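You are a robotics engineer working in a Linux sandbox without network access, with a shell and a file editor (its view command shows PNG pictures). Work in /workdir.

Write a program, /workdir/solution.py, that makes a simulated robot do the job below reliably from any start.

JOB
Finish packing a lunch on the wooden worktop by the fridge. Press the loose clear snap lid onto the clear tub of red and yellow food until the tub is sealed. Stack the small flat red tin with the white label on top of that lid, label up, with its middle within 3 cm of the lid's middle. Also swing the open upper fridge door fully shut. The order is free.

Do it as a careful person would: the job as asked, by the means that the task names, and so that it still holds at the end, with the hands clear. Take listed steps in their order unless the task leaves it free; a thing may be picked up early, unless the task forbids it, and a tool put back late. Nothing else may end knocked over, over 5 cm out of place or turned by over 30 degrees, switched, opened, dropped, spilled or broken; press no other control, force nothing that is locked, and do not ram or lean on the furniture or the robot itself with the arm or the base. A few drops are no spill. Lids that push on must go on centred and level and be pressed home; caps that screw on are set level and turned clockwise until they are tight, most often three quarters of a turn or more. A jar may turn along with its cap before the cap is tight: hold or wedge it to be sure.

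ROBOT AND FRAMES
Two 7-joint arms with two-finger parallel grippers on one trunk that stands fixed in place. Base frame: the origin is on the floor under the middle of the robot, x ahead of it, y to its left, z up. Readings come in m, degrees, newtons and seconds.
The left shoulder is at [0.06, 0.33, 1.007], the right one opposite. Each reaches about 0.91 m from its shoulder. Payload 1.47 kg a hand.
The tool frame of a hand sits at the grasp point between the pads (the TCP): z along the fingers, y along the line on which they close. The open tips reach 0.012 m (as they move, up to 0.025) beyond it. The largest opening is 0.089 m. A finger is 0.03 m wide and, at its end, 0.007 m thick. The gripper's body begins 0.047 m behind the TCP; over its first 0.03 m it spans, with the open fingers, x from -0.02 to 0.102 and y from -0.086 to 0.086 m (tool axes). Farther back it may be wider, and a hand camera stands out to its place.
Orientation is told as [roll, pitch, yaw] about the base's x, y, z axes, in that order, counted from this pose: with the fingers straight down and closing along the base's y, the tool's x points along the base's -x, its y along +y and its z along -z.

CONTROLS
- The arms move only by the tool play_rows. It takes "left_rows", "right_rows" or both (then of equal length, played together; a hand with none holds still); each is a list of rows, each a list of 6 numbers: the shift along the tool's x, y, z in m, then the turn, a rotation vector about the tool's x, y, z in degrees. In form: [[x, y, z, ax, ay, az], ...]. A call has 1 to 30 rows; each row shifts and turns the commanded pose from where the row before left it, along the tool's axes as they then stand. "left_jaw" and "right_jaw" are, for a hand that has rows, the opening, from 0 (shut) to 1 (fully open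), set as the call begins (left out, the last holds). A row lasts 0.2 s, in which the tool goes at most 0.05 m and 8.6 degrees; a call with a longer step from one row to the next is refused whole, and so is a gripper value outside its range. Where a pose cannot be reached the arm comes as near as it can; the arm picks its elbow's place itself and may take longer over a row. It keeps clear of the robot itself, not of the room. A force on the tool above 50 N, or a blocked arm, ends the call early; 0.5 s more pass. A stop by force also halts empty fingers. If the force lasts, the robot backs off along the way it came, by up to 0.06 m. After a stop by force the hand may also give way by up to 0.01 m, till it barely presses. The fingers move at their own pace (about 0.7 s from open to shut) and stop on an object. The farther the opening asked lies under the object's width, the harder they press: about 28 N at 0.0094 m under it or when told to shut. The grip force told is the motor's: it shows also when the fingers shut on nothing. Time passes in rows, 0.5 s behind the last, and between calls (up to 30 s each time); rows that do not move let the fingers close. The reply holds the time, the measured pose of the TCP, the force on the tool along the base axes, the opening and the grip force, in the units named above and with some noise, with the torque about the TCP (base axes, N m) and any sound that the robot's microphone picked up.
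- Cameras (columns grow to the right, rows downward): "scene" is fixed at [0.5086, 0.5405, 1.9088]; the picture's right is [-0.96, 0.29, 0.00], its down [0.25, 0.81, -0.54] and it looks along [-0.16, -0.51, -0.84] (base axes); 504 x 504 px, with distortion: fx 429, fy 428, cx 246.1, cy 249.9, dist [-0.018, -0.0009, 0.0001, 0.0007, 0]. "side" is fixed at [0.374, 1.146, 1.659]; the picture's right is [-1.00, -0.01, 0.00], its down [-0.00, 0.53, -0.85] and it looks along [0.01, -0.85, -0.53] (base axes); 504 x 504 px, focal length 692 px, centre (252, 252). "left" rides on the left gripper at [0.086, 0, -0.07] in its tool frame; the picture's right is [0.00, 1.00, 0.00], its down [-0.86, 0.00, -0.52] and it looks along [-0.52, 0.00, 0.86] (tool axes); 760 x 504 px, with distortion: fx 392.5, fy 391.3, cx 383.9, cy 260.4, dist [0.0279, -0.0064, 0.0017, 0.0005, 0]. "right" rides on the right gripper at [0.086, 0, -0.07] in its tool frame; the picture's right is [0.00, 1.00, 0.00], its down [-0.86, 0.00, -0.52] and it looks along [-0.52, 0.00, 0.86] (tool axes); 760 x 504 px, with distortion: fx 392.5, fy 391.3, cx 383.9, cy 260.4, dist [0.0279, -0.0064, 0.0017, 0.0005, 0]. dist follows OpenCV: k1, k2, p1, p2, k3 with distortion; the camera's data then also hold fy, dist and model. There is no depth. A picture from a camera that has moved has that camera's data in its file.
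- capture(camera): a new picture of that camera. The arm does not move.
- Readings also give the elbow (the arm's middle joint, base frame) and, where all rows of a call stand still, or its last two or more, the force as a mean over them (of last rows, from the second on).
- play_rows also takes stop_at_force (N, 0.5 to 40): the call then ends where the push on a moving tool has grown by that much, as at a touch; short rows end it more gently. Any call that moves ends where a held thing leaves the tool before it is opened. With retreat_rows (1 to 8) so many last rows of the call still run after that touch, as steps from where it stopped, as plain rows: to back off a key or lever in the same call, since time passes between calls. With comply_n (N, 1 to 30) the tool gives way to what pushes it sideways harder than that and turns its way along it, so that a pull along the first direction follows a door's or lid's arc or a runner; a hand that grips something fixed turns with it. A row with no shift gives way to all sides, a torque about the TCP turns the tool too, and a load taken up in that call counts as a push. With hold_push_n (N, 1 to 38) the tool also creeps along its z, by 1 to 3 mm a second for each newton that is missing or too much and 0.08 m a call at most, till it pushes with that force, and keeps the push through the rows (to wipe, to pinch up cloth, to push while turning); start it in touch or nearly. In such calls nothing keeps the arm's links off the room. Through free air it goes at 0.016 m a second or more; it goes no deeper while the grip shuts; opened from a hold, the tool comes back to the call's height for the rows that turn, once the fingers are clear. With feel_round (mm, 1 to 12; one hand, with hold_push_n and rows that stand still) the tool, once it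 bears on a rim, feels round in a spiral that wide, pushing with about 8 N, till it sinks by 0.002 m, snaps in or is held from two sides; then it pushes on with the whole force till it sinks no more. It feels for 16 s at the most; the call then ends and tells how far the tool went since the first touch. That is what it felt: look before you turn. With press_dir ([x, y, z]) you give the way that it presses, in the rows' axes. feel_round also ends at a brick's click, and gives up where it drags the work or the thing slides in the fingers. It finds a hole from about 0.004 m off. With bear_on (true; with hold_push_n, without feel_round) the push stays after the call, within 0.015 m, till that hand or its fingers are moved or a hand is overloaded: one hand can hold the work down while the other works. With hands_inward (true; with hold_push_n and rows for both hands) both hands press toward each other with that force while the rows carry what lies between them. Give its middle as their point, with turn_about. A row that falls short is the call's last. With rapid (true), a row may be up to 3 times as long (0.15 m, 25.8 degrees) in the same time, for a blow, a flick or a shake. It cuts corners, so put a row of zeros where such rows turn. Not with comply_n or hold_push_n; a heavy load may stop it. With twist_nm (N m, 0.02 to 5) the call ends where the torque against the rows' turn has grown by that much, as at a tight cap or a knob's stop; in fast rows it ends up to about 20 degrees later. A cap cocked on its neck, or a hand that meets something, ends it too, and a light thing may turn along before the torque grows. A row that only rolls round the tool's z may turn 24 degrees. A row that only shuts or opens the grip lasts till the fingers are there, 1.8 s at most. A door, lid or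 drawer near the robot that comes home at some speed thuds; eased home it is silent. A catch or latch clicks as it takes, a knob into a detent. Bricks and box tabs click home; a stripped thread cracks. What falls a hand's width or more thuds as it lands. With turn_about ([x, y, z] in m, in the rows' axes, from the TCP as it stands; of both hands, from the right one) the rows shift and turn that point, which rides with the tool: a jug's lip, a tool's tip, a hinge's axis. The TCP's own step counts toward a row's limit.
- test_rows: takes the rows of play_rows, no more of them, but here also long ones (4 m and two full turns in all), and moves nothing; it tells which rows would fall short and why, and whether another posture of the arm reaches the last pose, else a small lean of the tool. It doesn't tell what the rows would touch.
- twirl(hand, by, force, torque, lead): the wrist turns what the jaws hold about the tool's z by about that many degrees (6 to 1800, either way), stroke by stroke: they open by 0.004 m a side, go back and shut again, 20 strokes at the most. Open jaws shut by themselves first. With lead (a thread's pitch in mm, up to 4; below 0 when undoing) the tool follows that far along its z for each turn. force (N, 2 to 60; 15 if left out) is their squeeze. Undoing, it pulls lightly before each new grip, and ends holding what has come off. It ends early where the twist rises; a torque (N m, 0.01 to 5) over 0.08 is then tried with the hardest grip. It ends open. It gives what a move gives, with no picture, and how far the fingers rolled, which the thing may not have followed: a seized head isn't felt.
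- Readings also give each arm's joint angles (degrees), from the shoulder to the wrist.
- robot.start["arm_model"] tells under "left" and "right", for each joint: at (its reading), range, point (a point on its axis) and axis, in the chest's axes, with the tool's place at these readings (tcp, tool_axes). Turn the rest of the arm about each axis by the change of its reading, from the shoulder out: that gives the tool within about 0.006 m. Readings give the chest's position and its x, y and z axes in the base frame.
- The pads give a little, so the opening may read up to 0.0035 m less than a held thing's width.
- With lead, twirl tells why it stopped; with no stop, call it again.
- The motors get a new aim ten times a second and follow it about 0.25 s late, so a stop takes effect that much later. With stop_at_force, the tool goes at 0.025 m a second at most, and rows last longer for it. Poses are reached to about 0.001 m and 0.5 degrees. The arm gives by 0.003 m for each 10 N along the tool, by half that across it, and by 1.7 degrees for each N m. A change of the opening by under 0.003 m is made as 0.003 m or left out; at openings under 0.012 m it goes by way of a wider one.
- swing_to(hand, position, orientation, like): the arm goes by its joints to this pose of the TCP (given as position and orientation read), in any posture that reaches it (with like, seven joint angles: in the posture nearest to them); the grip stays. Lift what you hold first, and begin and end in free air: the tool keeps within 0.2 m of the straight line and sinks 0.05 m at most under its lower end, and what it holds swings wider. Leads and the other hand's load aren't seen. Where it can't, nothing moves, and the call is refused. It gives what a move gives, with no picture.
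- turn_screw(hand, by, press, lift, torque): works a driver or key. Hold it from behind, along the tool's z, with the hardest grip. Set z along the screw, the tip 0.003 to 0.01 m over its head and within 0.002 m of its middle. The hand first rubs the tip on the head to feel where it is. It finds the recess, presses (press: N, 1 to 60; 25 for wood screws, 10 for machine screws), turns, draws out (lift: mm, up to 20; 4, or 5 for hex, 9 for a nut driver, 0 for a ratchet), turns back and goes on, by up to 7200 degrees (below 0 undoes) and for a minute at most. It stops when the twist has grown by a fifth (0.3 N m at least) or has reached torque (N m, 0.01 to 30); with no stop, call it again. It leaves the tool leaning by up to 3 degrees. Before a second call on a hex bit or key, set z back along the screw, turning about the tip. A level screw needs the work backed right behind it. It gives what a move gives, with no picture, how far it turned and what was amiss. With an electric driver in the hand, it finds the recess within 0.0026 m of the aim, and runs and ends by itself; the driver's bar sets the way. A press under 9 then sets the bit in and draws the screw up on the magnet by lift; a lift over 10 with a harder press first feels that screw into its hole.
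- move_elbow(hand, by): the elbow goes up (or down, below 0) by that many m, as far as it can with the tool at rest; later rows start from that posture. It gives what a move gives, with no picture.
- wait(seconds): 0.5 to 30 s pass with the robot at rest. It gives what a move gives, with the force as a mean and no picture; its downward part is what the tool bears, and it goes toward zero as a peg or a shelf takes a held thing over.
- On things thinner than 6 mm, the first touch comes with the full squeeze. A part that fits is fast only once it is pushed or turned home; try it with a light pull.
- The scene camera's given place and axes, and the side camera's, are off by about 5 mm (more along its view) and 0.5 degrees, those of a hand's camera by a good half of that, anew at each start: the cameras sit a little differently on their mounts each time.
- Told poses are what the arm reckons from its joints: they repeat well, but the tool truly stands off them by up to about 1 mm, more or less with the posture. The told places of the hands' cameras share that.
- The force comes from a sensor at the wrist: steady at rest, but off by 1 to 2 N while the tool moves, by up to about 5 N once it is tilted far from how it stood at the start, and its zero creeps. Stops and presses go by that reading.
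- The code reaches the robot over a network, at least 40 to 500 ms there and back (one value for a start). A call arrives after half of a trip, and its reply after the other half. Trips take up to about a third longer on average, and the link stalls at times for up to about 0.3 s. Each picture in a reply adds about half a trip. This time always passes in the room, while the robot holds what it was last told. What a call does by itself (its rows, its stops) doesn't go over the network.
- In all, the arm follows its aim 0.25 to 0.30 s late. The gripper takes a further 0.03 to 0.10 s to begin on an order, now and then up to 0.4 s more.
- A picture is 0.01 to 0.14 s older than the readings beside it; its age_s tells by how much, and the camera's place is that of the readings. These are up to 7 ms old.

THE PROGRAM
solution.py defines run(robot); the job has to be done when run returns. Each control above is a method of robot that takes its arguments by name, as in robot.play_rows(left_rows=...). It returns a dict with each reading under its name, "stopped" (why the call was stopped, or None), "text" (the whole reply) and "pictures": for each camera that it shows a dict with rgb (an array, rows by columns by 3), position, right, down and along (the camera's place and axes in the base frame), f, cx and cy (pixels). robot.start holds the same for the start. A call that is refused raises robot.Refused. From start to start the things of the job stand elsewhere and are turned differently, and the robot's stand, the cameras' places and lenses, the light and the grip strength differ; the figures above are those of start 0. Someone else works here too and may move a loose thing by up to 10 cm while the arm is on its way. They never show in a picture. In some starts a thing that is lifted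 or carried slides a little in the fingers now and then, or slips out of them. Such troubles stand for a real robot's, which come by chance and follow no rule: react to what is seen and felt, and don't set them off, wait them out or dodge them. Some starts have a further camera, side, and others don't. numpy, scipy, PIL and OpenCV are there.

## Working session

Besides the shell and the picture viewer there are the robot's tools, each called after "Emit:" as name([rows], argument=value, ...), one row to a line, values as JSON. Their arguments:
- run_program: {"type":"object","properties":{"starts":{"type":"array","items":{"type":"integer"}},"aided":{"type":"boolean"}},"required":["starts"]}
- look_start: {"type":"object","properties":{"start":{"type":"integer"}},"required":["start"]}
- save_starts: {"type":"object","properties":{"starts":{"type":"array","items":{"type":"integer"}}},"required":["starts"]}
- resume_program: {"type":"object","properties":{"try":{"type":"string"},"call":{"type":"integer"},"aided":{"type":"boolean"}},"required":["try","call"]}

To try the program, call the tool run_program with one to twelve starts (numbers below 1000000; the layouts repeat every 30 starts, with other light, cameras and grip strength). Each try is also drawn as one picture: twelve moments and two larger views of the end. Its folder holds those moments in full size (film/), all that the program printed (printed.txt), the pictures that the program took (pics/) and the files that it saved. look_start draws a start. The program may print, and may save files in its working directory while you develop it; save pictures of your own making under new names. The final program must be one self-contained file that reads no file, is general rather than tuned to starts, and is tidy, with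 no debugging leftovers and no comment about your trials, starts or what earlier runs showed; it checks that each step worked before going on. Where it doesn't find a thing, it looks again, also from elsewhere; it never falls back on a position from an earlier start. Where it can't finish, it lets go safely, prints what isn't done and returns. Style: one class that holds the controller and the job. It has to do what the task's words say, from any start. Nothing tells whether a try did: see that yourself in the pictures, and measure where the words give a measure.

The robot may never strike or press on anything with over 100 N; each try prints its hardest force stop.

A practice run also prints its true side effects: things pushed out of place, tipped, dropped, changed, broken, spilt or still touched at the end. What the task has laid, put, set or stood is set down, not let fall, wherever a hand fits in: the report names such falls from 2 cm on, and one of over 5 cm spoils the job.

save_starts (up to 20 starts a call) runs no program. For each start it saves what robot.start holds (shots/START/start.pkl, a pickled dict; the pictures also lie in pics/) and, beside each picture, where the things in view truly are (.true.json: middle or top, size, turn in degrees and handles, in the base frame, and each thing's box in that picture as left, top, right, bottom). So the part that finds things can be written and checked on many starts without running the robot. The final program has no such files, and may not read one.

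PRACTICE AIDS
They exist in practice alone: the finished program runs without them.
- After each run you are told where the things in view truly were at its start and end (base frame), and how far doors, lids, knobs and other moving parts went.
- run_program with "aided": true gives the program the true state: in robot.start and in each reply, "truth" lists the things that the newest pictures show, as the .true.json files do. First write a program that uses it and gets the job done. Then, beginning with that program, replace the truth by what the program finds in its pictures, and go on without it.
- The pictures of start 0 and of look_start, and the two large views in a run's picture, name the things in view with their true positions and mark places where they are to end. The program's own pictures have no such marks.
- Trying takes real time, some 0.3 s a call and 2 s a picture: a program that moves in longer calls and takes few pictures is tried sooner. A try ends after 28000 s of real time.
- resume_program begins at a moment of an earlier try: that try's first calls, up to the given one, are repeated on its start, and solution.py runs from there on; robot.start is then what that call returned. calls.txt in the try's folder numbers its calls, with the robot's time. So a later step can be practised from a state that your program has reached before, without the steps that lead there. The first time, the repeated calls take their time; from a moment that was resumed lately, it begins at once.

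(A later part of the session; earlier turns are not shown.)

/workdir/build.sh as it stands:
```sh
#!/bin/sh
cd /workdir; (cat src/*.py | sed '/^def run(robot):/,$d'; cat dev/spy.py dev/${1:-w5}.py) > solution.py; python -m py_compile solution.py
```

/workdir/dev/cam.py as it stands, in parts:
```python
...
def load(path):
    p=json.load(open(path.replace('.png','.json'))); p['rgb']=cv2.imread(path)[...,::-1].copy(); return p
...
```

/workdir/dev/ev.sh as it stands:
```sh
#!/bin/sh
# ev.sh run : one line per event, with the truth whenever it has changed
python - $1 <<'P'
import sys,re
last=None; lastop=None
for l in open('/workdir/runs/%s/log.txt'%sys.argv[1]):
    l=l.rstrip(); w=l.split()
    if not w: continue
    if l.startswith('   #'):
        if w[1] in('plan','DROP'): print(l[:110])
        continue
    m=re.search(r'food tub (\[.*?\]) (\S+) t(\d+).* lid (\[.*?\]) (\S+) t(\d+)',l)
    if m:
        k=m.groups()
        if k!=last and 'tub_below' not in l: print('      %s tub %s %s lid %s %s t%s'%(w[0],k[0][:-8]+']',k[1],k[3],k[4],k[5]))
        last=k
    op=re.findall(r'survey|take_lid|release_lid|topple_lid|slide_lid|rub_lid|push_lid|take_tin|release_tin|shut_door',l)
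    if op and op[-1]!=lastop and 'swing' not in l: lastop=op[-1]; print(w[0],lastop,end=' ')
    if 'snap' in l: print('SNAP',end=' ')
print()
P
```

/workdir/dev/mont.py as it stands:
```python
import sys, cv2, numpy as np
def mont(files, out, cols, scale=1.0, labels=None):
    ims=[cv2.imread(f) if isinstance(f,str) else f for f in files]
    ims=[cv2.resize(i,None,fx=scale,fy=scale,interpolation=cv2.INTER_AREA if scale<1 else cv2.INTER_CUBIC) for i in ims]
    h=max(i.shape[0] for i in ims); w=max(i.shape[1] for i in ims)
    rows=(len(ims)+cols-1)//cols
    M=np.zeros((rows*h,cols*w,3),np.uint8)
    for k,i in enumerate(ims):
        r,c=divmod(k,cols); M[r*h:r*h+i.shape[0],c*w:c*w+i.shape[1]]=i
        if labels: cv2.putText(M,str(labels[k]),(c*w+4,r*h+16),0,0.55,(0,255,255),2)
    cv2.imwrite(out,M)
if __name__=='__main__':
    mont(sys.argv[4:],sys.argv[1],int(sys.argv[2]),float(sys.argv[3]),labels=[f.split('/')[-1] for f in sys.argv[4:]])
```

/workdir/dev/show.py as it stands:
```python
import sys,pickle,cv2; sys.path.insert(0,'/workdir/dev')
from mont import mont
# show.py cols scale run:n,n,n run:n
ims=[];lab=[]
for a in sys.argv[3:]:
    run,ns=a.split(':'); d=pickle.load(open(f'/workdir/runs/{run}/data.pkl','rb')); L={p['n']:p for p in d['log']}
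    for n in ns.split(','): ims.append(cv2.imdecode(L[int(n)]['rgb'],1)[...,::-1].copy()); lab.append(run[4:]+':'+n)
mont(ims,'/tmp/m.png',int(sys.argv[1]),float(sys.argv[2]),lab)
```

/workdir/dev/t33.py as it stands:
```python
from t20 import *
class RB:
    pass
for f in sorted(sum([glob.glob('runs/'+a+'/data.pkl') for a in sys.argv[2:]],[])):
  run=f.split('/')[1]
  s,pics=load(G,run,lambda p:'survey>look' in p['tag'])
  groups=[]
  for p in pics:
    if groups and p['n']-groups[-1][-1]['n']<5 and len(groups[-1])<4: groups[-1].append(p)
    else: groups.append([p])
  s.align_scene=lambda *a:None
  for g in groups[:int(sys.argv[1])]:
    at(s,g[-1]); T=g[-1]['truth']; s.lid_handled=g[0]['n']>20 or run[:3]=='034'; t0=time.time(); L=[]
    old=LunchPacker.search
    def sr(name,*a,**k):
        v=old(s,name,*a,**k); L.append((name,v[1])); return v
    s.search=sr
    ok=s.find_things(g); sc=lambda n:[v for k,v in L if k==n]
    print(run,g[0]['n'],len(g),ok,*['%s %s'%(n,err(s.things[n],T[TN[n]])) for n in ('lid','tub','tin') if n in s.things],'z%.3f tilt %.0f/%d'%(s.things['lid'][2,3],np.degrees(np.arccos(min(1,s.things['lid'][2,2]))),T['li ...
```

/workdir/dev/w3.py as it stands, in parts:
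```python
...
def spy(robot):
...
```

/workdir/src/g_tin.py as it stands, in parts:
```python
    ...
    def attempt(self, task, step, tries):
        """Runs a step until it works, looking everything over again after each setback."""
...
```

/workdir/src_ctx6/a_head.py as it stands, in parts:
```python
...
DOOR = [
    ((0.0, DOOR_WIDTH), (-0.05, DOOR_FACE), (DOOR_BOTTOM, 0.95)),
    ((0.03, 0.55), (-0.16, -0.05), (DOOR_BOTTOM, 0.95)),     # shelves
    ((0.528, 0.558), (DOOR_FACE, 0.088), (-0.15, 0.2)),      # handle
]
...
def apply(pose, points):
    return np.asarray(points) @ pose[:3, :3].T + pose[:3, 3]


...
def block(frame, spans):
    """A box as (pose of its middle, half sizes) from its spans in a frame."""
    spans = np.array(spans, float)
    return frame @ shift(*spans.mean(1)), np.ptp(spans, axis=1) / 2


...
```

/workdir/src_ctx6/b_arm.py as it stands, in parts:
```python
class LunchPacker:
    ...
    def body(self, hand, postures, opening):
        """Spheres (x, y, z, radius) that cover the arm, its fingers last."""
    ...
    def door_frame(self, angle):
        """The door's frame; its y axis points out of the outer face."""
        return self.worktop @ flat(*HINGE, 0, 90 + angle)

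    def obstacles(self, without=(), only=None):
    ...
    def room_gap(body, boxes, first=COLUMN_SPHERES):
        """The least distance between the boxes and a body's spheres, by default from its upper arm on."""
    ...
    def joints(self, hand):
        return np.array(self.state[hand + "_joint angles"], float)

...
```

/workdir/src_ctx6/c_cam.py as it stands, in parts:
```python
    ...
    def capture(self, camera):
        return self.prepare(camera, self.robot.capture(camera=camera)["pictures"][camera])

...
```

```bash
cd /workdir; timeout 560 python dev/t33.py 2 '041*' 2>&1 | tail -20
```

```text
041_start150 3 3 True lid   0.9   1.4  -0.2 tub   0.3   0.2  -0.6 tin   1.0   0.0  -1.2 z0.900 tilt 0/0 tin [ 0.7 -0. ] lid [0.64] 0.00 7s
041_start150 59 3 True lid  -0.0   0.9   0.1 tub   0.2   0.1  -0.6 tin   1.4   0.8  -1.2 z0.900 tilt 0/0 tin [ 0.68 -0.  ] lid [0.7  0.17 0.2 ] 0.47 14s
041_start156 3 3 True lid  -0.3   0.1   0.2 tub   0.0   0.5   0.7 tin   0.0   1.0   1.5 z0.900 tilt 0/0 tin [0.71 0.  ] lid [0.47] 0.00 7s
041_start156 65 3 True lid  -1.1   0.7  -0.4 tub  -1.1 -21.3   0.6 tin  -0.3   1.8  -0.7 z0.949 tilt 0/5 tin [ 0.75 -0.  ] lid [0.1  0.53 0.19] 0.24 13s
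041_start157 3 3 True lid  -0.4   0.8   0.2 tub  -0.2   1.2   0.5 tin   1.0   1.0   0.5 z0.900 tilt 0/0 tin [ 0.71 -0.  ] lid [0.59] 0.00 7s
041_start157 74 3 False lid  14.0 178.3  89.2 tub  -0.7   1.2   0.5 tin   1.0   1.6   0.5 z0.900 tilt 0/180 tin [ 0.73 -0.  ] lid [0.03 0.07 0.06] 0.23 13s
041_start158 3 3 True lid  -1.1  -0.0   0.1 tub  -0.7   0.4   0.2 tin   0.0  -1.0  -1.1 z0.900 tilt 0/0 tin [0.66 0.  ] lid [0.68] 0.00 7s
041_start158 66 3 True lid  -0.8   0.1  -0.0 tub -23.8  -1.9   1.0 tin  -0.5  -1.2  -1.1 z0.949 tilt 0/5 tin [ 0.71 -0.  ] lid [0.04 0.68 0.22] 0.36 13s
041_start161 3 3 True lid   0.5  -1.3   0.2 tub   0.6   0.5   0.4 tin   2.0  -0.0   0.6 z0.900 tilt 0/0 tin [ 0.68 -0.  ] lid [0.58] 0.00 7s
041_start161 68 3 True lid  -1.7  -1.6   0.8 tub  52.3  29.4  -2.2 tin   1.8  -0.5   0.6 z0.949 tilt 0/5 tin [ 0.69 -0.  ] lid [0.11 0.45 0.2 ] 0.20 14s
041_start162 3 3 True lid  -3.3  -3.6   0.2 tub  -0.0  -0.8  -0.2 tin   2.0   0.0  -0.2 z0.900 tilt 0/0 tin [ 0.72 -0.  ] lid [0.59] 0.00 7s
041_start162 63 3 True lid   3.7  -1.9   2.7 tub  -0.1   0.2   0.1 tin   2.1  -0.7  -0.2 z0.934 tilt 24/31 tin [ 0.67 -0.  ] lid [0.19 0.24 0.15] 0.41 14s
041_start165 3 3 True lid  -0.5  -0.6  -0.1 tub  -0.2   0.3   0.2 tin   1.0  -1.0  -0.9 z0.900 tilt 0/0 tin [ 0.7 -0. ] lid [0.67] 0.00 7s
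041_start165 71 3 True lid  -5.7   5.6  -0.7 tub  -0.3   0.2   0.3 tin   0.2  -1.2  -0.9 z0.931 tilt 24/32 tin [ 0.71 -0.  ] lid [0.09 0.15 0.1 ] 0.45 14s
041_start166 3 3 True lid   1.6   0.7  -0.1 tub   1.9   1.1  -0.2 tin   1.0   0.0  -0.2 z0.900 tilt 0/0 tin [ 0.76 -0.  ] lid [0.62] 0.00 7s
041_start166 66 3 True lid   1.6  -0.0   0.4 tub -14.4   7.0  10.4 tin   1.4   0.3  -0.2 z0.949 tilt 0/4 tin [ 0.73 -0.  ] lid [0.12 0.61 0.25] 0.28 13s
```

Emit:
run_program(starts=[156,158,161,162,166,170,173], aided=true)

```text
start 156: the program ran to its end; ended at 319 s after 183 calls; force stops 0; side effects: none; picture: runs/042_start156/film.png
truly, at the start (base frame, m): fridge door middle [0.669, -0.622, 1.262], turned to 35.0 degrees (shut 0.0, open 112.0); food tub middle [0.489, 0.239, 0.927], turned -149.0 degrees; tea tin middle [0.588, -0.014, 0.913], turned 121.0 degrees; lid middle [0.332, 0.332, 0.905], turned 45.0 degrees; caddy lid middle [0.73, 0.246, 0.968], turned 45.0 degrees; bin bag roll middle [0.603, 0.387, 0.922], turned 135.0 degrees; tea bag caddy middle [0.73, 0.246, 0.931], turned 45.0 degrees
truly, at the end (base frame, m): fridge door middle [0.755, -0.471, 1.262], turned to 0.0 degrees (shut 0.0, open 112.0); food tub middle [0.484, 0.233, 0.927], turned -149.0 degrees; tea tin middle [0.588, -0.014, 0.913], turned 121.0 degrees; lid middle [0.484, 0.233, 0.952], turned 32.0 degrees; bin bag roll middle [0.603, 0.387, 0.922], turned 135.0 degrees; caddy lid middle [0.73, 0.246, 0.968], turned 45.0 degrees
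truly, parts that move: fridge door turns from 0 (shut) to 112 (open) degrees: 35 at the start, -0 to 35 on the way, 0 at the end
Setback (seal the tub): test drop 0.020
Setback (seal the tub): the lid did not go on

start 158: the program ran to its end; ended at 591 s after 278 calls; force stops 0; side effects: food tub was pushed out of place; picture: runs/042_start158/film.png
truly, at the start (base frame, m): fridge door middle [0.704, -0.657, 1.262], turned to 35.0 degrees (shut 0.0, open 112.0); food tub middle [0.537, 0.201, 0.927], turned 107.0 degrees; tea tin middle [0.617, -0.053, 0.913], turned -7.0 degrees; lid middle [0.368, 0.297, 0.905], turned 45.0 degrees; bin bag roll middle [0.654, 0.271, 0.922], turned 135.0 degrees
truly, at the end (base frame, m): fridge door middle [0.791, -0.506, 1.262], turned to 0.0 degrees (shut 0.0, open 112.0); food tub middle [0.498, 0.326, 0.927], turned 107.0 degrees; tea tin middle [0.617, -0.053, 0.913], turned -7.0 degrees; lid middle [0.498, 0.326, 0.952], turned 108.0 degrees; bin bag roll middle [0.654, 0.271, 0.922], turned 135.0 degrees; utensil unit top drawer middle [0.54, 0.311, 0.767], slid to 0.0 (shut 0.0, open 0.384); minute timer knob middle [0.528, 0.639, 0.889], turned to 0.0 degrees (shut 0.0, open 300.0)
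truly, parts that move: fridge door turns from 0 (shut) to 112 (open) degrees: 35 at the start, -0 to 35 on the way, 0 at the end; utensil unit top drawer slides from 0 (shut) to 384 (open) mm: 0 at the start, 0 to 0 on the way, 0 at the end; minute timer knob turns from 0 (shut) to 300 (open) degrees: 0 at the start, 0 to 0 on the way, 0 at the end; utensil unit middle drawer slides from 0 (shut) to 384 (open) mm: 0 at the start, 0 to 0 on the way, 0 at the end; contact grill dial turns from 0 (shut) to 160 (open) degrees: 0 at the start, 0 to 0 on the way, 0 at the end; contact grill lid turns from 0 (shut) to 98 (open) degrees: -0 at the start, -0 to -0 on the way, -0 at the end
Setback (seal the tub): test drop 0.020
Setback (seal the tub): the lid did not go on
Setback (seal the tub): the lid is not to be seen where it was

start 161: the program ran to its end; ended at 390 s after 187 calls; force stops 0; side effects: none; picture: runs/042_start161/film.png
truly, at the start (base frame, m): fridge door middle [0.669, -0.693, 1.262], turned to 35.0 degrees (shut 0.0, open 112.0); food tub middle [0.525, 0.124, 0.927], turned -150.0 degrees; tea tin middle [0.635, -0.068, 0.913], turned 8.0 degrees; lid middle [0.332, 0.262, 0.905], turned 45.0 degrees
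truly, at the end (base frame, m): fridge door middle [0.755, -0.542, 1.262], turned to 0.0 degrees (shut 0.0, open 112.0); food tub middle [0.526, 0.124, 0.927], turned -150.0 degrees; tea tin middle [0.635, -0.068, 0.913], turned 8.0 degrees; lid middle [0.526, 0.124, 0.952], turned 30.0 degrees; bin bag roll middle [0.62, 0.3, 0.922], turned 135.0 degrees
truly, parts that move: fridge door turns from 0 (shut) to 112 (open) degrees: 35 at the start, -0 to 35 on the way, 0 at the end; contact grill dial turns from 0 (shut) to 160 (open) degrees: 0 at the start, 0 to 0 on the way, 0 at the end; contact grill lid turns from 0 (shut) to 98 (open) degrees: -0 at the start, -0 to -0 on the way, -0 at the end; minute timer knob turns from 0 (shut) to 300 (open) degrees: 0 at the start, 0 to 0 on the way, 0 at the end; warming drawer knob turns from 0 (shut) to 80 (open) degrees: -0 at the start, -0 to -0 on the way, -0 at the end; grill knob turns from 0 (shut) to 160 (open) degrees: -0 at the start, -0 to -0 on the way, -0 at the end
Setback (seal the tub): test drop 0.065
Setback (seal the tub): the lid did not go on

start 162: the program ran to its end; ended at 266 s after 145 calls; force stops 0; side effects: none; picture: runs/042_start162/film.png
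truly, at the start (base frame, m): fridge door middle [0.704, -0.657, 1.262], turned to 35.0 degrees (shut 0.0, open 112.0); food tub middle [0.541, 0.23, 0.927], turned 76.0 degrees; tea tin middle [0.689, 0.046, 0.913], turned 99.0 degrees; lid middle [0.368, 0.297, 0.905], turned 45.0 degrees
truly, at the end (base frame, m): fridge door middle [0.791, -0.506, 1.262], turned to 0.0 degrees (shut 0.0, open 112.0); food tub middle [0.544, 0.229, 0.927], turned 77.0 degrees; tea tin middle [0.689, 0.046, 0.913], turned 99.0 degrees; lid middle [0.544, 0.229, 0.952], turned 77.0 degrees; bin bag roll middle [0.711, 0.329, 0.922], turned 135.0 degrees
truly, parts that move: fridge door turns from 0 (shut) to 112 (open) degrees: 35 at the start, -0 to 35 on the way, 0 at the end; contact grill lid turns from 0 (shut) to 98 (open) degrees: -0 at the start, -0 to -0 on the way, -0 at the end
Setback (seal the tub): test drop 0.065

start 166: the program ran to its end; ended at 382 s after 206 calls; force stops 0; side effects: none; picture: runs/042_start166/film.png
truly, at the start (base frame, m): fridge door middle [0.669, -0.622, 1.262], turned to 35.0 degrees (shut 0.0, open 112.0); food tub middle [0.491, 0.269, 0.927], turned -145.0 degrees; tea tin middle [0.663, 0.156, 0.913], turned 157.0 degrees; lid middle [0.332, 0.332, 0.905], turned 45.0 degrees
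truly, at the end (base frame, m): fridge door middle [0.755, -0.471, 1.262], turned to 0.0 degrees (shut 0.0, open 112.0); food tub middle [0.47, 0.352, 0.927], turned -143.0 degrees; tea tin middle [0.663, 0.156, 0.913], turned 157.0 degrees; lid middle [0.47, 0.352, 0.952], turned 37.0 degrees; bin bag roll middle [0.598, 0.392, 0.922], turned 135.0 degrees; caddy lid middle [0.726, 0.25, 0.968], turned 45.0 degrees; utensil unit top drawer middle [0.505, 0.346, 0.767], slid to 0.0 (shut 0.0, open 0.384)
truly, parts that move: fridge door turns from 0 (shut) to 112 (open) degrees: 35 at the start, -0 to 35 on the way, 0 at the end; utensil unit top drawer slides from 0 (shut) to 384 (open) mm: 0 at the start, 0 to 0 on the way, 0 at the end; minute timer knob turns from 0 (shut) to 300 (open) degrees: 0 at the start, 0 to 0 on the way, 0 at the end; warming drawer knob turns from 0 (shut) to 80 (open) degrees: -0 at the start, -0 to -0 on the way, -0 at the end; utensil unit middle drawer slides from 0 (shut) to 384 (open) mm: 0 at the start, 0 to 0 on the way, 0 at the end; contact grill lid turns from 0 (shut) to 98 (open) degrees: -0 at the start, -0 to -0 on the way, -0 at the end; contact grill dial turns from 0 (shut) to 160 (open) degrees: 0 at the start, 0 to 0 on the way, 0 at the end
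Setback (seal the tub): test drop 0.080
Setback (seal the tub): the lid did not go on

start 170: the program ran to its end; ended at 572 s after 276 calls; force stops 0; side effects: food tub was pushed out of place; picture: runs/042_start170/film.png
truly, at the start (base frame, m): fridge door middle [0.669, -0.622, 1.262], turned to 35.0 degrees (shut 0.0, open 112.0); food tub middle [0.542, 0.167, 0.927], turned 37.0 degrees; tea tin middle [0.678, 0.035, 0.913], turned -138.0 degrees; lid middle [0.332, 0.332, 0.905], turned 45.0 degrees
truly, at the end (base frame, m): fridge door middle [0.755, -0.471, 1.262], turned to 0.0 degrees (shut 0.0, open 112.0); food tub middle [0.594, 0.119, 0.927], turned 34.0 degrees; tea tin middle [0.678, 0.035, 0.913], turned -138.0 degrees; lid middle [0.594, 0.119, 0.952], turned 34.0 degrees; bin bag roll middle [0.633, 0.357, 0.922], turned 135.0 degrees; utensil unit top drawer middle [0.505, 0.346, 0.767], slid to 0.0 (shut 0.0, open 0.384)
truly, parts that move: fridge door turns from 0 (shut) to 112 (open) degrees: 35 at the start, -0 to 35 on the way, 0 at the end; utensil unit top drawer slides from 0 (shut) to 384 (open) mm: 0 at the start, 0 to 0 on the way, 0 at the end; minute timer knob turns from 0 (shut) to 300 (open) degrees: 0 at the start, 0 to 0 on the way, 0 at the end; contact grill dial turns from 0 (shut) to 160 (open) degrees: 0 at the start, 0 to 0 on the way, 0 at the end; utensil unit middle drawer slides from 0 (shut) to 384 (open) mm: 0 at the start, 0 to 0 on the way, 0 at the end; warming drawer knob turns from 0 (shut) to 80 (open) degrees: 0 at the start, 0 to 0 on the way, 0 at the end; contact grill lid turns from 0 (shut) to 98 (open) degrees: -0 at the start, -0 to -0 on the way,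 -0 at the end
Setback (seal the tub): test drop 0.035
Setback (seal the tub): the lid has been moved
Setback (seal the tub): the lid is not to be seen where it was

start 173: the program ran to its end; ended at 369 s after 201 calls; force stops 1, the hardest at 50 N; side effects: none; picture: runs/042_start173/film.png
truly, at the start (base frame, m): fridge door middle [0.669, -0.693, 1.262], turned to 35.0 degrees (shut 0.0, open 112.0); food tub middle [0.491, 0.152, 0.927], turned -9.0 degrees; tea tin middle [0.579, -0.053, 0.913], turned -51.0 degrees; lid middle [0.332, 0.262, 0.905], turned 45.0 degrees
truly, at the end (base frame, m): fridge door middle [0.755, -0.542, 1.262], turned to 0.0 degrees (shut 0.0, open 112.0); food tub middle [0.495, 0.15, 0.927], turned -10.0 degrees; tea tin middle [0.579, -0.053, 0.913], turned -51.0 degrees; lid middle [0.495, 0.15, 0.952], turned -10.0 degrees; bin bag roll middle [0.627, 0.245, 0.922], turned 135.0 degrees; minute timer knob middle [0.493, 0.603, 0.889], turned to 0.0 degrees (shut 0.0, open 300.0); utensil unit top drawer middle [0.505, 0.275, 0.767], slid to 0.0 (shut 0.0, open 0.384)
truly, parts that move: fridge door turns from 0 (shut) to 112 (open) degrees: 35 at the start, -0 to 35 on the way, 0 at the end; utensil unit top drawer slides from 0 (shut) to 384 (open) mm: 0 at the start, 0 to 0 on the way, 0 at the end; minute timer knob turns from 0 (shut) to 300 (open) degrees: 0 at the start, 0 to 0 on the way, 0 at the end; contact grill dial turns from 0 (shut) to 160 (open) degrees: 0 at the start, 0 to 0 on the way, 0 at the end; warming drawer knob turns from 0 (shut) to 80 (open) degrees: -0 at the start, -0 to -0 on the way, -0 at the end; utensil unit middle drawer slides from 0 (shut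) to 384 (open) mm: 0 at the start, 0 to 0 on the way, 0 at the end; contact grill lid turns from 0 (shut) to 98 (open) degrees: -0 at the start, -0 to -0 on the way, -0 at the end
Setback (shut the fridge door): the right arm met something on its way
Setback (seal the tub): test drop 0.020
Setback (seal the tub): the lid did not go on
```

```bash
cd /workdir; head -40 runs/042_start173/log.txt | cut -c1-260
```

```text
   # search worktop [0.53  0.214 0.9  ] 45.5 score 0.44
1 t3 attempt>survey>look>set_jaw>move play_rows  l [0.3183, 0.0336, 1.1761] F[0.0, 0.0, -0.1] o0.0000   
2 t5 attempt>survey>look>travel>swing swing_to  l [0.4651, 0.1343, 1.1983] F[0.1, -0.3, -0.3] o0.0000   dq 7
3 attempt>survey>look>capture left food tub [0.491, 0.152, 0.927] -9.0 t0 [0.9, 0.953] tea tin [0.579, -0.053, 0.913] -51.0 t0 [0.9, 0.926] lid [0.332, 0.262, 0.905] 45.0 t0 [0.9, 0.909]
4 t9 attempt>survey>look>travel>swing swing_to  l [0.5375, 0.1573, 1.2033] F[0.0, -0.2, -0.1] o0.0000   dq 11
5 attempt>survey>look>capture left food tub [0.491, 0.152, 0.927] -9.0 t0 [0.9, 0.953] tea tin [0.579, -0.053, 0.913] -51.0 t0 [0.9, 0.926] lid [0.332, 0.262, 0.905] 45.0 t0 [0.9, 0.909]
6 t11 attempt>survey>look>travel>swing swing_to  l [0.5129, 0.1591, 1.1991] F[0.0, -0.1, 0.2] o0.0000   dq 1
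7 t13 attempt>survey>look>travel>swing swing_to  l [0.4924, 0.161, 1.2036] F[0.1, -0.2, 0.2] o0.0000   dq 0
8 attempt>survey>look>capture left food tub [0.491, 0.152, 0.927] -9.0 t0 [0.9, 0.953] tea tin [0.579, -0.053, 0.913] -51.0 t0 [0.9, 0.926] lid [0.332, 0.262, 0.905] 45.0 t0 [0.9, 0.909]
   # search worktop [0.512 0.226 0.9  ] 45.5 score 0.47
   # search lid [0.335 0.259 0.9  ] 41.9 score 0.40
   # search tub [0.488 0.154 0.9  ] 169.6 score 0.63
   # search roll [0.626 0.244 0.9  ] 135.4 score 0.85
   # search caddy [0.746 0.106 0.9  ] 135.1 score 0.61
   # refine lid [0.3324 0.2613 0.9   ] 45.1 c1.00 tub [0.4914 0.152  0.9   ] 171.3 c0.90 worktop [0.5169 0.2278 0.9   ] 45.1 c0.80
9 attempt>survey>find_things>align_scene>capture scene food tub [0.491, 0.152, 0.927] -9.0 t0 [0.9, 0.953] tea tin [0.579, -0.053, 0.913] -51.0 t0 [0.9, 0.926] lid [0.332, 0.262, 0.905] 45.0 t0 [0.9, 0.909]
   # search worktop [0.5289 0.2158 0.9   ] 45.5 score 0.50
   # refine lid [0.3324 0.2614 0.9   ] 45.1 c1.00 tub [0.4915 0.152  0.9   ] 171.3 c0.98 worktop [0.517  0.2278 0.9   ] 45.1 c0.83
   # search tin [ 0.579 -0.053  0.9  ] 128.9 score 0.56
   # search tin [0.2614 0.1903 0.9094] 0.0 score -0.00
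10 t24 attempt>shut_door>see_door><genexpr>>look>travel>swing swing_to  l [0.3179, -0.059, 1.1648] F[0.1, -0.3, -0.2] o0.0000   dq 1
11 attempt>shut_door>see_door><genexpr>>look>capture left food tub [0.491, 0.152, 0.927] -9.0 t0 [0.9, 0.953] tea tin [0.579, -0.053, 0.913] -51.0 t0 [0.9, 0.926] lid [0.332, 0.262, 0.905] 45.0 t0 [0.9, 0.909]
   # see_door 33.25
12 t26 attempt>shut_door>set_jaw>move play_rows  r [0.4183, -0.4768, 1.1409] F[0.1, -0.2, 0.2] o0.0000   
13 t29 attempt>shut_door>travel>swing swing_to  r [0.2387, -0.2627, 1.453] F[-0.5, -0.1, -0.1] o0.0000   dq 1
14 t30 attempt>shut_door>travel>swing swing_to  r [0.3258, -0.4403, 1.3971] F[0.0, -0.6, -0.4] o0.0000   dq 2
15 t32 attempt>shut_door>travel>swing swing_to  r [0.2859, -0.6312, 1.3047] F[0.2, -0.1, 0.4] o0.0000   dq 1
16 t33 attempt>shut_door>travel>swing swing_to  r [0.3477, -0.6834, 1.244] F[-1.5, -0.2, -1.3] o0.0000 stopped (right hand): the force on the tool passed its limit at 50 N (the readings are from after the stop); the commanded pose is now the measured one  dq 2
17 t36 attempt>survey>park>travel>swing swing_to  r [0.2173, -0.4542, 1.3062] F[0.4, -0.5, -0.1] o0.0000   dq 6
18 attempt>survey>park>travel>swing swing_to REFUSED it found no way there; nothing moved
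19 t38 attempt>survey>park>travel>swing swing_to  r [0.2988, -0.413, 1.2306] F[0.2, 0.4, 0.0] o0.0000   dq 2
20 t40 attempt>survey>park>travel>swing swing_to  r [0.3596, -0.33, 1.1696] F[-0.1, 0.1, -0.2] o0.0000   dq 0
21 t43 attempt>survey>look>travel>swing swing_to  l [0.3744, -0.0073, 1.1747] F[-0.1, -0.3, 0.1] o0.0000   dq 0
22 t45 attempt>survey>look>travel>swing swing_to  l [0.422, 0.0641, 1.1849] F[0.0, -0.3, 0.1] o0.0000   dq 2
23 t48 attempt>survey>look>travel>swing swing_to  l [0.4529, 0.1493, 1.1975] F[-0.2, -0.1, 0.0] o0.0000   dq 9
24 attempt>survey>look>capture left food tub [0.491, 0.152, 0.927] -9.0 t0 [0.9, 0.953] tea tin [0.579, -0.053, 0.913] -51.0 t0 [0.9, 0.926] lid [0.332, 0.262, 0.905] 45.0 t0 [0.9, 0.909]
25 t50 attempt>survey>look>travel>swing swing_to  l [0.5244, 0.1717, 1.2028] F[-0.2, -0.2, -0.2] o0.0000   dq 11
26 attempt>survey>look>capture left food tub [0.491, 0.152, 0.927] -9.0 t0 [0.9, 0.953] tea tin [0.579, -0.053, 0.913] -51.0 t0 [0.9, 0.926] lid [0.332, 0.262, 0.905] 45.0 t0 [0.9, 0.909]
27 t53 attempt>survey>look>travel>swing swing_to  l [0.4994, 0.1728, 1.1989] F[-0.2, -0.3, 0.1] o0.0000   dq 0
28 t54 attempt>survey>look>travel>swing swing_to  l [0.4792, 0.1757, 1.2038] F[-0.1, -0.3, 0.0] o0.0000   dq 4
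```

```bash
cd /workdir; dev/ev.sh 042_start158; dev/ev.sh 042_start170; dev/ev.sh 042_start166
```

```text
1 survey       3 tub [0.537, 0.201] 107.0 lid [0.368, 0.297, 0.905] 45.0 t0
11 shut_door    # plan half 0.09 psi 45>107 [0.5363 0.2016 0.9488] [-0. -0.  0.] [-11.  -0.  90.]
40 take_lid    # DROP 0.02 [-0.0199 -0.0024] 2.1073736632615407
57 release_lid 62 survey       66 tub [0.507, 0.261] 107.0 lid [0.515, 0.199, 0.955] 108.0 t5
104 rub_lid 110 push_lid       129 tub [0.492, 0.322] 108.0 lid [0.518, 0.223, 0.944] 108.0 t25
   # plan half 0.09 psi 103>80 [0.3525 0.3167 0.9   ] [-0. -0.  0.] [-11.  -0.  90.]
152 survey 182 topple_lid       189 tub [0.492, 0.322] 108.0 lid [0.529, 0.151, 0.905] 101.0 t0
189 survey    # plan half 0.062 psi 11>18 [0.4914 0.3224 0.9488] [-0. -0.  0.] [ -3. -22.  90.]
231 take_lid       245 tub [0.49, 0.328] 107.0 lid [0.491, 0.323, 0.964] 108.0 t0
249 release_lid       255 tub [0.49, 0.328] 107.0 lid [0.492, 0.323, 0.955] 108.0 t2
266 rub_lid 269 push_lid SNAP 
1 survey       3 tub [0.542, 0.167] 37.0 lid [0.332, 0.332, 0.905] 45.0 t0
11 shut_door    # plan half 0.062 psi 135>127 [0.5418 0.167  0.9488] [-0. -0.  0.] [ -3.  10. -90.]
44 take_lid    # DROP 0.035 [-0.0304  0.0174] -13.056783720457148
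59 release_lid 64 survey       68 tub [0.542, 0.167] 37.0 lid [0.509, 0.185, 0.956] 23.0 t7
   # plan half 0.09 psi 23>36 [0.433  0.2954 0.9   ] [-0. -0.  0.] [-3. -0. 90.]
117 rub_lid 123 push_lid       142 tub [0.592, 0.12] 34.0 lid [0.546, 0.179, 0.94] 34.0 t35
154 survey 163 topple_lid       168 tub [0.592, 0.12] 34.0 lid [0.52, 0.216, 0.905] 34.0 t0
168 survey    # plan half 0.09 psi 34>39 [0.453  0.2493 0.9   ] [-0. -0.  0.] [-3. -0. 90.]
194 take_lid 206 release_lid       213 tub [0.593, 0.12] 34.0 lid [0.451, 0.249, 0.905] 40.0 t0
   # plan half 0.062 psi 130>124 [0.5927 0.1201 0.9488] [-0. -0.  0.] [ -3.  10. -90.]
231 take_lid       245 tub [0.593, 0.12] 34.0 lid [0.594, 0.12, 0.962] 34.0 t0
249 release_lid       256 tub [0.593, 0.12] 34.0 lid [0.592, 0.12, 0.953] 34.0 t0
265 rub_lid 266 push_lid SNAP 
1 survey       3 tub [0.491, 0.269] -145.0 lid [0.332, 0.332, 0.905] 45.0 t0
11 shut_door    # plan half 0.09 psi 45>35 [0.4928 0.2698 0.9488] [ -0.  -0. 180.] [-3. -0. 90.]
47 take_lid    # DROP 0.08 [-0.0668  0.0441] 13.779048622000303
59 release_lid 64 survey       66 tub [0.466, 0.354] -143.0 lid [0.424, 0.311, 0.956] 48.0 t6
   # plan half 0.062 psi 137>117 [0.2938 0.4111 0.9   ] [-0. -0.  0.] [ -3.  22. -90.]
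91 take_lid 106 release_lid 112 survey       116 tub [0.469, 0.352] -143.0 lid [0.289, 0.41, 0.905] 26.0 t0
   # plan half 0.062 psi 116>128 [0.4699 0.3532 0.9488] [-0. -0.  0.] [-19.  22. -90.]
160 take_lid       174 tub [0.469, 0.352] -143.0 lid [0.471, 0.354, 0.963] 38.0 t0
178 release_lid       185 tub [0.468, 0.352] -143.0 lid [0.469, 0.355, 0.957] 37.0 t3
194 rub_lid 195 push_lid SNAP 
```

```bash
cd /workdir; sed -n 10,20p runs/042_start173/calls.txt | cut -c1-420; grep -n 'see_door\|shut_door' runs/042_start173/log.txt | sed -n 8,30p | cut -c1-200; ls runs/042_start173 runs/042_start173/film; cat dev/t2.py
```

```text
10 24.0 s swing_to
11 24.1 s capture
12 26.5 s play_rows
13 28.7 s swing_to
14 30.3 s swing_to
15 32.0 s swing_to
16 33.4 s swing_to
17 35.5 s swing_to
18 37.9 s swing_to
19 40.2 s swing_to
20 42.7 s swing_to
28:16 t33 attempt>shut_door>travel>swing swing_to  r [0.3477, -0.6834, 1.244] F[-1.5, -0.2, -1.3] o0.0000 stopped (right hand): the force on the tool passed its limit at 50 N (the readings are from af
53:31 t67 attempt>shut_door>see_door><genexpr>>look>travel>swing swing_to  l [0.3185, -0.06, 1.1641] F[0.0, 0.1, 0.0] o0.0000   dq 1
54:32 attempt>shut_door>see_door><genexpr>>look>capture left food tub [0.491, 0.152, 0.927] -9.0 t0 [0.9, 0.953] tea tin [0.579, -0.053, 0.913] -51.0 t0 [0.9, 0.926] lid [0.332, 0.262, 0.905] 45.0 t0 
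55:   # see_door 33.25
56:33 t70 attempt>shut_door>travel>swing swing_to  r [0.3266, -0.3147, 1.5062] F[0.0, 0.1, -0.2] o0.0000   dq 1
57:34 t72 attempt>shut_door>travel>swing swing_to  r [0.3088, -0.4992, 1.4127] F[-0.2, 0.3, -0.3] o0.0000   dq 2
58:35 t73 attempt>shut_door>travel>swing swing_to  r [0.1523, -0.6089, 1.3399] F[0.3, 0.4, -0.3] o0.0000   dq 4
59:36 t76 attempt>shut_door>travel>swing swing_to  r [0.4039, -0.7266, 1.1609] F[-0.1, 0.0, -0.1] o0.0000   dq 2
60:37 t82 attempt>shut_door>move play_rows  r [0.5139, -0.4405, 1.1606] F[-0.1, -0.2, 0.0] o0.0000   
61:38 t86 attempt>shut_door>move play_rows {'stop_at_force': 10} r [0.5397, -0.4105, 1.1609] F[-1.0, -0.6, -0.3] o0.0000 stopped in row 14 (right hand): the force on the tool changed by as much as was
62:39 t87 attempt>shut_door>move play_rows  r [0.4939, -0.4695, 1.1601] F[0.4, 0.1, 0.0] o0.0000   
63:40 t90 attempt>shut_door>park>travel>swing swing_to  r [0.4446, -0.3846, 1.2075] F[0.1, -0.1, -0.3] o0.0000   dq 1
64:41 t92 attempt>shut_door>park>travel>swing swing_to  r [0.3494, -0.3338, 1.1465] F[0.4, -0.1, 0.0] o0.0000   dq 0
65:42 t94 attempt>shut_door>park>travel>swing swing_to  r [0.3601, -0.3299, 1.1699] F[-0.1, 0.2, 0.2] o0.0000   dq 2
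66:43 t95 attempt>shut_door>see_door><genexpr>>look>travel>swing swing_to  l [0.3186, -0.0597, 1.1642] F[0.0, -0.3, -0.1] o0.0000   dq 1
67:44 attempt>shut_door>see_door><genexpr>>look>capture left food tub [0.491, 0.152, 0.927] -9.0 t0 [0.9, 0.953] tea tin [0.579, -0.053, 0.913] -51.0 t0 [0.9, 0.926] lid [0.332, 0.262, 0.905] 45.0 t0 
68:   # see_door None
runs/042_start173:
calls.txt
data.pkl
film
film.png
log.txt
pics
printed.txt
solution.py

runs/042_start173/film:
00_0s.png
01_24s.png
02_48s.png
03_73s.png
04_100s.png
05_125s.png
06_149s.png
07_190s.png
08_221s.png
09_287s.png
10_329s.png
11_369s.png
import sys,time; sys.path.insert(0,'dev')
from data import *
from cam import truth
G={}; exec(src(),G); globals().update({k:v for k,v in G.items() if k[0]!='_'})
np.set_printoptions(precision=3,suppress=True,linewidth=200)
TN={'lid':'lid','tub':'food tub','tin':'tea tin','roll':'bin bag roll','caddy':'caddy lid'}
def err(p,t,per=180): return '%5.1f %5.1f %5.1f'%(*(1000*(p[:2,3]-t['centre'][:2])),wrap(yaw_of(p)-t['yaw'],per))
if __name__=='__main__':
  for st in range(0,40,int(sys.argv[1])):
    class R: start=pickle.load(open(f'shots/{st}/start.pkl','rb'))
    s=LunchPacker(R); T=truth(st); piv=T['fridge door']['pivot']; W=flat(piv[0],piv[1],.9,45)@shift(-HINGE[0],-HINGE[1])
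    pics=[s.prepare(c,p) for c,p in R.start['pictures'].items() if c in sys.argv[2]]; t=time.time()
    p,sc=s.search_worktop(pics)
    d=np.linalg.inv(W)@p
    print(st,'%.2f'%sc,d[:2,3],'%.1f'%wrap(yaw_of(d),180))
```

View /workdir/runs/042_start173/film.png

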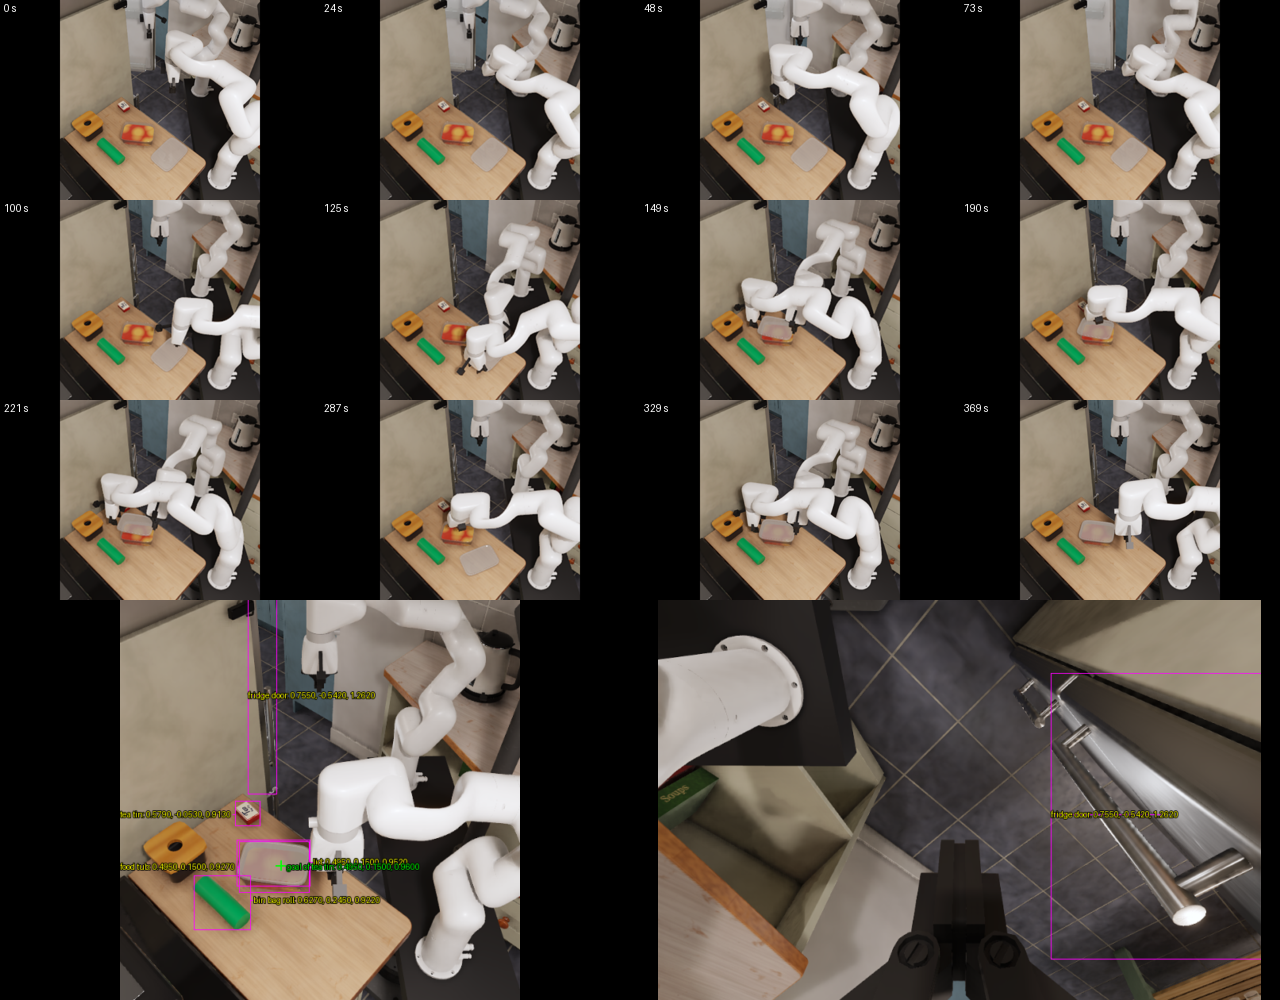

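```bash
cd /workdir; cat > dev/w12.py <<'P'
def run(robot):
    r,s=spy(robot); rec=[]
    old=s.call
    def call(control,**a):
        q0=s.joints('right'); v=old(control,**a)
        if control=='swing_to' and a['hand']=='right':
            rec.append(dict(q0=q0,a=a,q1=s.joints('right'),stopped=v,text=s.state['text'],left=s.joints('left'),worktop=s.worktop,door=s.door_angle))
            if v:
                print(s.state['text'])
                for c in ('scene','right','left'): s.capture(c)
        return v
    s.call=call
    try: s.attempt('door',s.shut_door,1)
    finally: pickle.dump(dict(start=dict(robot.start),log=r.log,truth=r.T,rec=rec),open('data.pkl','wb'))
P
./build.sh w12; cat dev/data.py
```

```text
import pickle,glob,numpy as np,cv2,sys
sys.path.insert(0,'/workdir/dev')
from mont import mont
from scipy.spatial.transform import Rotation
def loadall(pat='runs/017_start*'):
    D={}
    for f in glob.glob(pat+'/data.pkl'): D[int(f.split('start')[1].split('/')[0])]=pickle.load(open(f,'rb'))
    return dict(sorted(D.items()))
def src(*parts):
    return ''.join(open(f).read() for f in sorted(glob.glob('/workdir/src/*.py')))
def packer(G,d):
    class R: start=d['start']
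    s=G['LunchPacker'](R); T=d['truth']; piv=T['fridge door']['pivot']
    s.worktop=G['flat'](piv[0],piv[1],.9,45)@G['shift'](-G['HINGE'][0],-G['HINGE'][1]); pics=[]
    for p in d['log']:
        for h in ('left','right'): s.state[h+'_joint angles']=p['joints'][h]; s.state[h+'_opening']=p['opening'][h]
        pics.append(s.prepare(p['camera'],p))
    return s,pics
def load(G,run,want=lambda p:True):
    d=pickle.load(open(f'/workdir/runs/{run}/data.pkl','rb'))
    class R: start=d['start']
    s=G['LunchPacker'](R); pics=[]
    for p in d['log']:
        if not want(p): continue
        p=dict(p); p['rgb']=cv2.imdecode(p['rgb'],1)
        for h in ('left','right'): s.state[h+'_joint angles']=p['joints'][h]; s.state[h+'_opening']=p['opening'][h]
        for h in ('left','right'):
            s.state[h+'_grasp_force']=p['grip'][h] if 'grip' in p else 20*(p['tag'].endswith('stack_tin>capture') and h=='left')
            s.state[h+'_position']=p['tool'][h][:3,3]; s.state[h+'_orientation']=Rotation.from_matrix(p['tool'][h][:3,:3]@np.diag([-1.,1,-1])).as_euler('xyz',degrees=True)
        s.mount=dict(p['mount']); pics.append(s.prepare(p['camera'],p))
    return s,pics
def at(s,p):
    s.mount=dict(p['mount']); s.worktop=p['worktop']; s.things=dict(p['things'])
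```

Emit:
run_program(starts=[173], aided=true)

```text
start 173: the program ran to its end; ended at 35 s after 19 calls; force stops 1, the hardest at 50 N; side effects: fridge fridge door is still touched; picture: runs/043_start173/film.png
truly, at the start (base frame, m): fridge door middle [0.669, -0.693, 1.262], turned to 35.0 degrees (shut 0.0, open 112.0); food tub middle [0.491, 0.152, 0.927], turned -9.0 degrees; tea tin middle [0.579, -0.053, 0.913], turned -51.0 degrees; lid middle [0.332, 0.262, 0.905], turned 45.0 degrees
truly, at the end (base frame, m): fridge door middle [0.669, -0.693, 1.262], turned to 34.9 degrees (shut 0.0, open 112.0); food tub middle [0.491, 0.152, 0.927], turned -9.0 degrees; tea tin middle [0.579, -0.053, 0.913], turned -51.0 degrees; lid middle [0.332, 0.262, 0.905], turned 45.0 degrees
truly, parts that move: fridge door turns from 0 (shut) to 112 (open) degrees: 35 at the start, 34.9 to 35 on the way, 34.9 at the end; utensil unit top drawer slides from 0 (shut) to 384 (open) mm: 0 at the start, 0 to 0 on the way, 0 at the end
t: 34.0
left_position: [0.3177, -0.059, 1.1646]
left_orientation: [-0.1, -30.9, -79.9]
left_contact_force: [0.0, -0.1, 0.0]
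left_wrist_torque: [0.02, -0.01, 0.0]
left_opening: 0.0
left_grasp_force: 22.1
left_joint angles: [47.3, -22.2, 2.2, 117.3, 18.8, 58.9, 143.5]
left_elbow: [0.0158, 0.3741, 1.298]
right_position: [0.3478, -0.6789, 1.2442]
right_orientation: [2.0, -41.7, 46.6]
right_contact_force: [-2.0, -0.4, -1.2]
right_wrist_torque: [0.03, 0.03, 0.05]
right_opening: 0.0
right_grasp_force: 0.0
right_joint angles: [-73.6, 15.1, 2.1, 59.8, 41.5, 122.0, 78.5]
right_elbow: [0.098, -0.4511, 1.2758]
chest position: [-0.0001, 0.0, 1.0071]
chest axes: [[1.0, 0.0, 0.0001], [0.0, 1.0, 0.0], [-0.0001, 0.0, 1.0]]
stops so far: 1, the hardest at 50 N
stopped (right hand): the force on the tool passed its limit at 50 N (the readings are from after the stop); the commanded pose is now the measured one
NOT DONE (door): the right arm met something on its way
```

```bash
cd /workdir; cat > dev/t36.py <<'P'
from t2 import *
d=pickle.load(open('runs/043_start173/data.pkl','rb'))
class R: start=d['start']
s=LunchPacker(R); s.state['right_opening']=0
for r in d['rec']:
    s.worktop=r['worktop']; s.door_angle=35
    print('q0',r['q0'],'like',np.round(r['a']['like'],1),'q1',r['q1'],np.round(r['a']['position'],3))
    way=np.linspace(r['q0'],r['a']['like'],11); body=s.body('right',way,0)
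    for i,sp in enumerate(DOOR): print('  door',i,s.room_gap(body,[block(s.door_frame(35),sp)]))
    print('  furn',s.room_gap(body,s.obstacles(only='furniture')))
b=s.body('right',r['q1'],0); D=np.linalg.inv(s.door_frame(35))
print(np.c_[apply(D,b[:,:3]),b[:,3]][-24:])
print(d['truth']['fridge door'])
P
python dev/t36.py; ls runs/043_start173/pics; python dev/show.py 3 1 043_start173:17,18,19
```

```text
q0 [-59.4 -18.8  29.3 104.5   9.1  92.1 149. ] like [-33.5 -45.9  16.7  72.    7.7 109.1 154.6] q1 [-34.5 -46.2  16.3  72.2   8.8 109.  153.7] [ 0.24  -0.263  1.45 ]
  door 0 [0.067 0.089 0.11  0.134 0.16  0.188 0.219 0.251 0.285 0.321 0.353]
  door 1 [-0.032 -0.006  0.017  0.044  0.075  0.108  0.144  0.182  0.216  0.251  0.287]
  door 2 [0.179 0.213 0.243 0.276 0.312 0.35  0.388 0.427 0.465 0.469 0.473]
  furn [0.066 0.063 0.052 0.047 0.058 0.081 0.107 0.144 0.175 0.211 0.213]
q0 [-34.5 -46.2  16.3  72.2   8.8 109.  153.7] like [-55.5 -15.9  10.1  58.1  23.  123.7 117.8] q1 [-53.1 -15.8   8.9  58.   22.2 123.6 118.3] [ 0.326 -0.438  1.395]
  door 0 [0.352 0.334 0.31  0.287 0.263 0.239 0.215 0.191 0.168 0.145 0.122]
  door 1 [0.287 0.267 0.248 0.229 0.21  0.188 0.165 0.144 0.125 0.105 0.087]
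  door 2 [0.473 0.469 0.465 0.461 0.457 0.45  0.432 0.414 0.396 0.378 0.36 ]
  furn [0.214 0.221 0.217 0.203 0.192 0.18  0.168 0.159 0.155 0.156 0.161]
q0 [-53.1 -15.8   8.9  58.   22.2 123.6 118.3] like [-76.4  14.4   3.8  44.   37.3 138.5  81.9] q1 [-75.8  14.3   2.7  44.1  37.7 138.6  81.6] [ 0.287 -0.628  1.306]
  door 0 [0.123 0.101 0.081 0.062 0.047 0.038 0.027 0.026 0.031 0.038 0.046]
  door 1 [0.087 0.073 0.063 0.058 0.055 0.054 0.055 0.058 0.067 0.082 0.101]
  door 2 [0.361 0.343 0.325 0.308 0.291 0.274 0.259 0.245 0.233 0.222 0.213]
  furn [0.161 0.17  0.182 0.195 0.212 0.207 0.191 0.168 0.143 0.118 0.091]
q0 [-75.8  14.3   2.7  44.1  37.7 138.6  81.6] like [-74.1  15.5   5.6  76.8  44.6 102.2  75.6] q1 [-73.6  15.1   2.1  59.8  41.5 122.   78.5] [ 0.402 -0.721  1.16 ]
  door 0 [ 0.047  0.037  0.03   0.027  0.016  0.002 -0.006  0.     0.006  0.012  0.017]
  door 1 [0.101 0.099 0.088 0.08  0.074 0.071 0.071 0.073 0.077 0.082 0.087]
  door 2 [0.214 0.195 0.176 0.158 0.14  0.122 0.104 0.086 0.068 0.051 0.033]
  furn [0.09  0.085 0.079 0.074 0.07  0.066 0.063 0.061 0.059 0.059 0.064]
[[0.692 0.172 0.529 0.064]
 [0.676 0.145 0.493 0.056]
 [0.663 0.122 0.464 0.056]
 [0.649 0.099 0.434 0.056]
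 [0.659 0.066 0.408 0.038]
 [0.616 0.092 0.407 0.038]
 [0.671 0.129 0.345 0.03 ]
 [0.669 0.128 0.39  0.023]
 [0.646 0.053 0.464 0.032]
 [0.609 0.077 0.463 0.032]
 [0.613 0.065 0.379 0.026]
 [0.608 0.045 0.358 0.019]
 [0.601 0.026 0.348 0.01 ]
 [0.608 0.036 0.337 0.01 ]
 [0.596 0.014 0.336 0.007]
 [0.6   0.021 0.33  0.007]
 [0.604 0.027 0.323 0.007]
 [0.637 0.05  0.38  0.026]
 [0.622 0.037 0.358 0.019]
 [0.608 0.022 0.348 0.01 ]
 [0.615 0.032 0.337 0.01 ]
 [0.601 0.011 0.336 0.007]
 [0.605 0.017 0.33  0.007]
 [0.609 0.024 0.323 0.007]]
{'name': 'fridge door', 'centre': [0.669, -0.693, 1.262], 'handles': [[0.405, -0.728, 0.924]], 'moves': 'turns', 'axis': [0.0, 0.0, 1.0], 'pivot': [0.952, -0.754, 1.265], 'now': 34.9, 'shut_open': [0.0, 112.0]}
000_left.json
000_left.png
000_right.json
000_right.png
000_scene.json
000_scene.png
000_side.json
000_side.png
003_left.json
003_left.png
006_left.json
006_left.png
009_left.json
009_left.png
010_scene.json
010_scene.png
013_left.json
013_left.png
021_scene.json
021_scene.png
022_right.json
022_right.png
023_left.json
023_left.png
```

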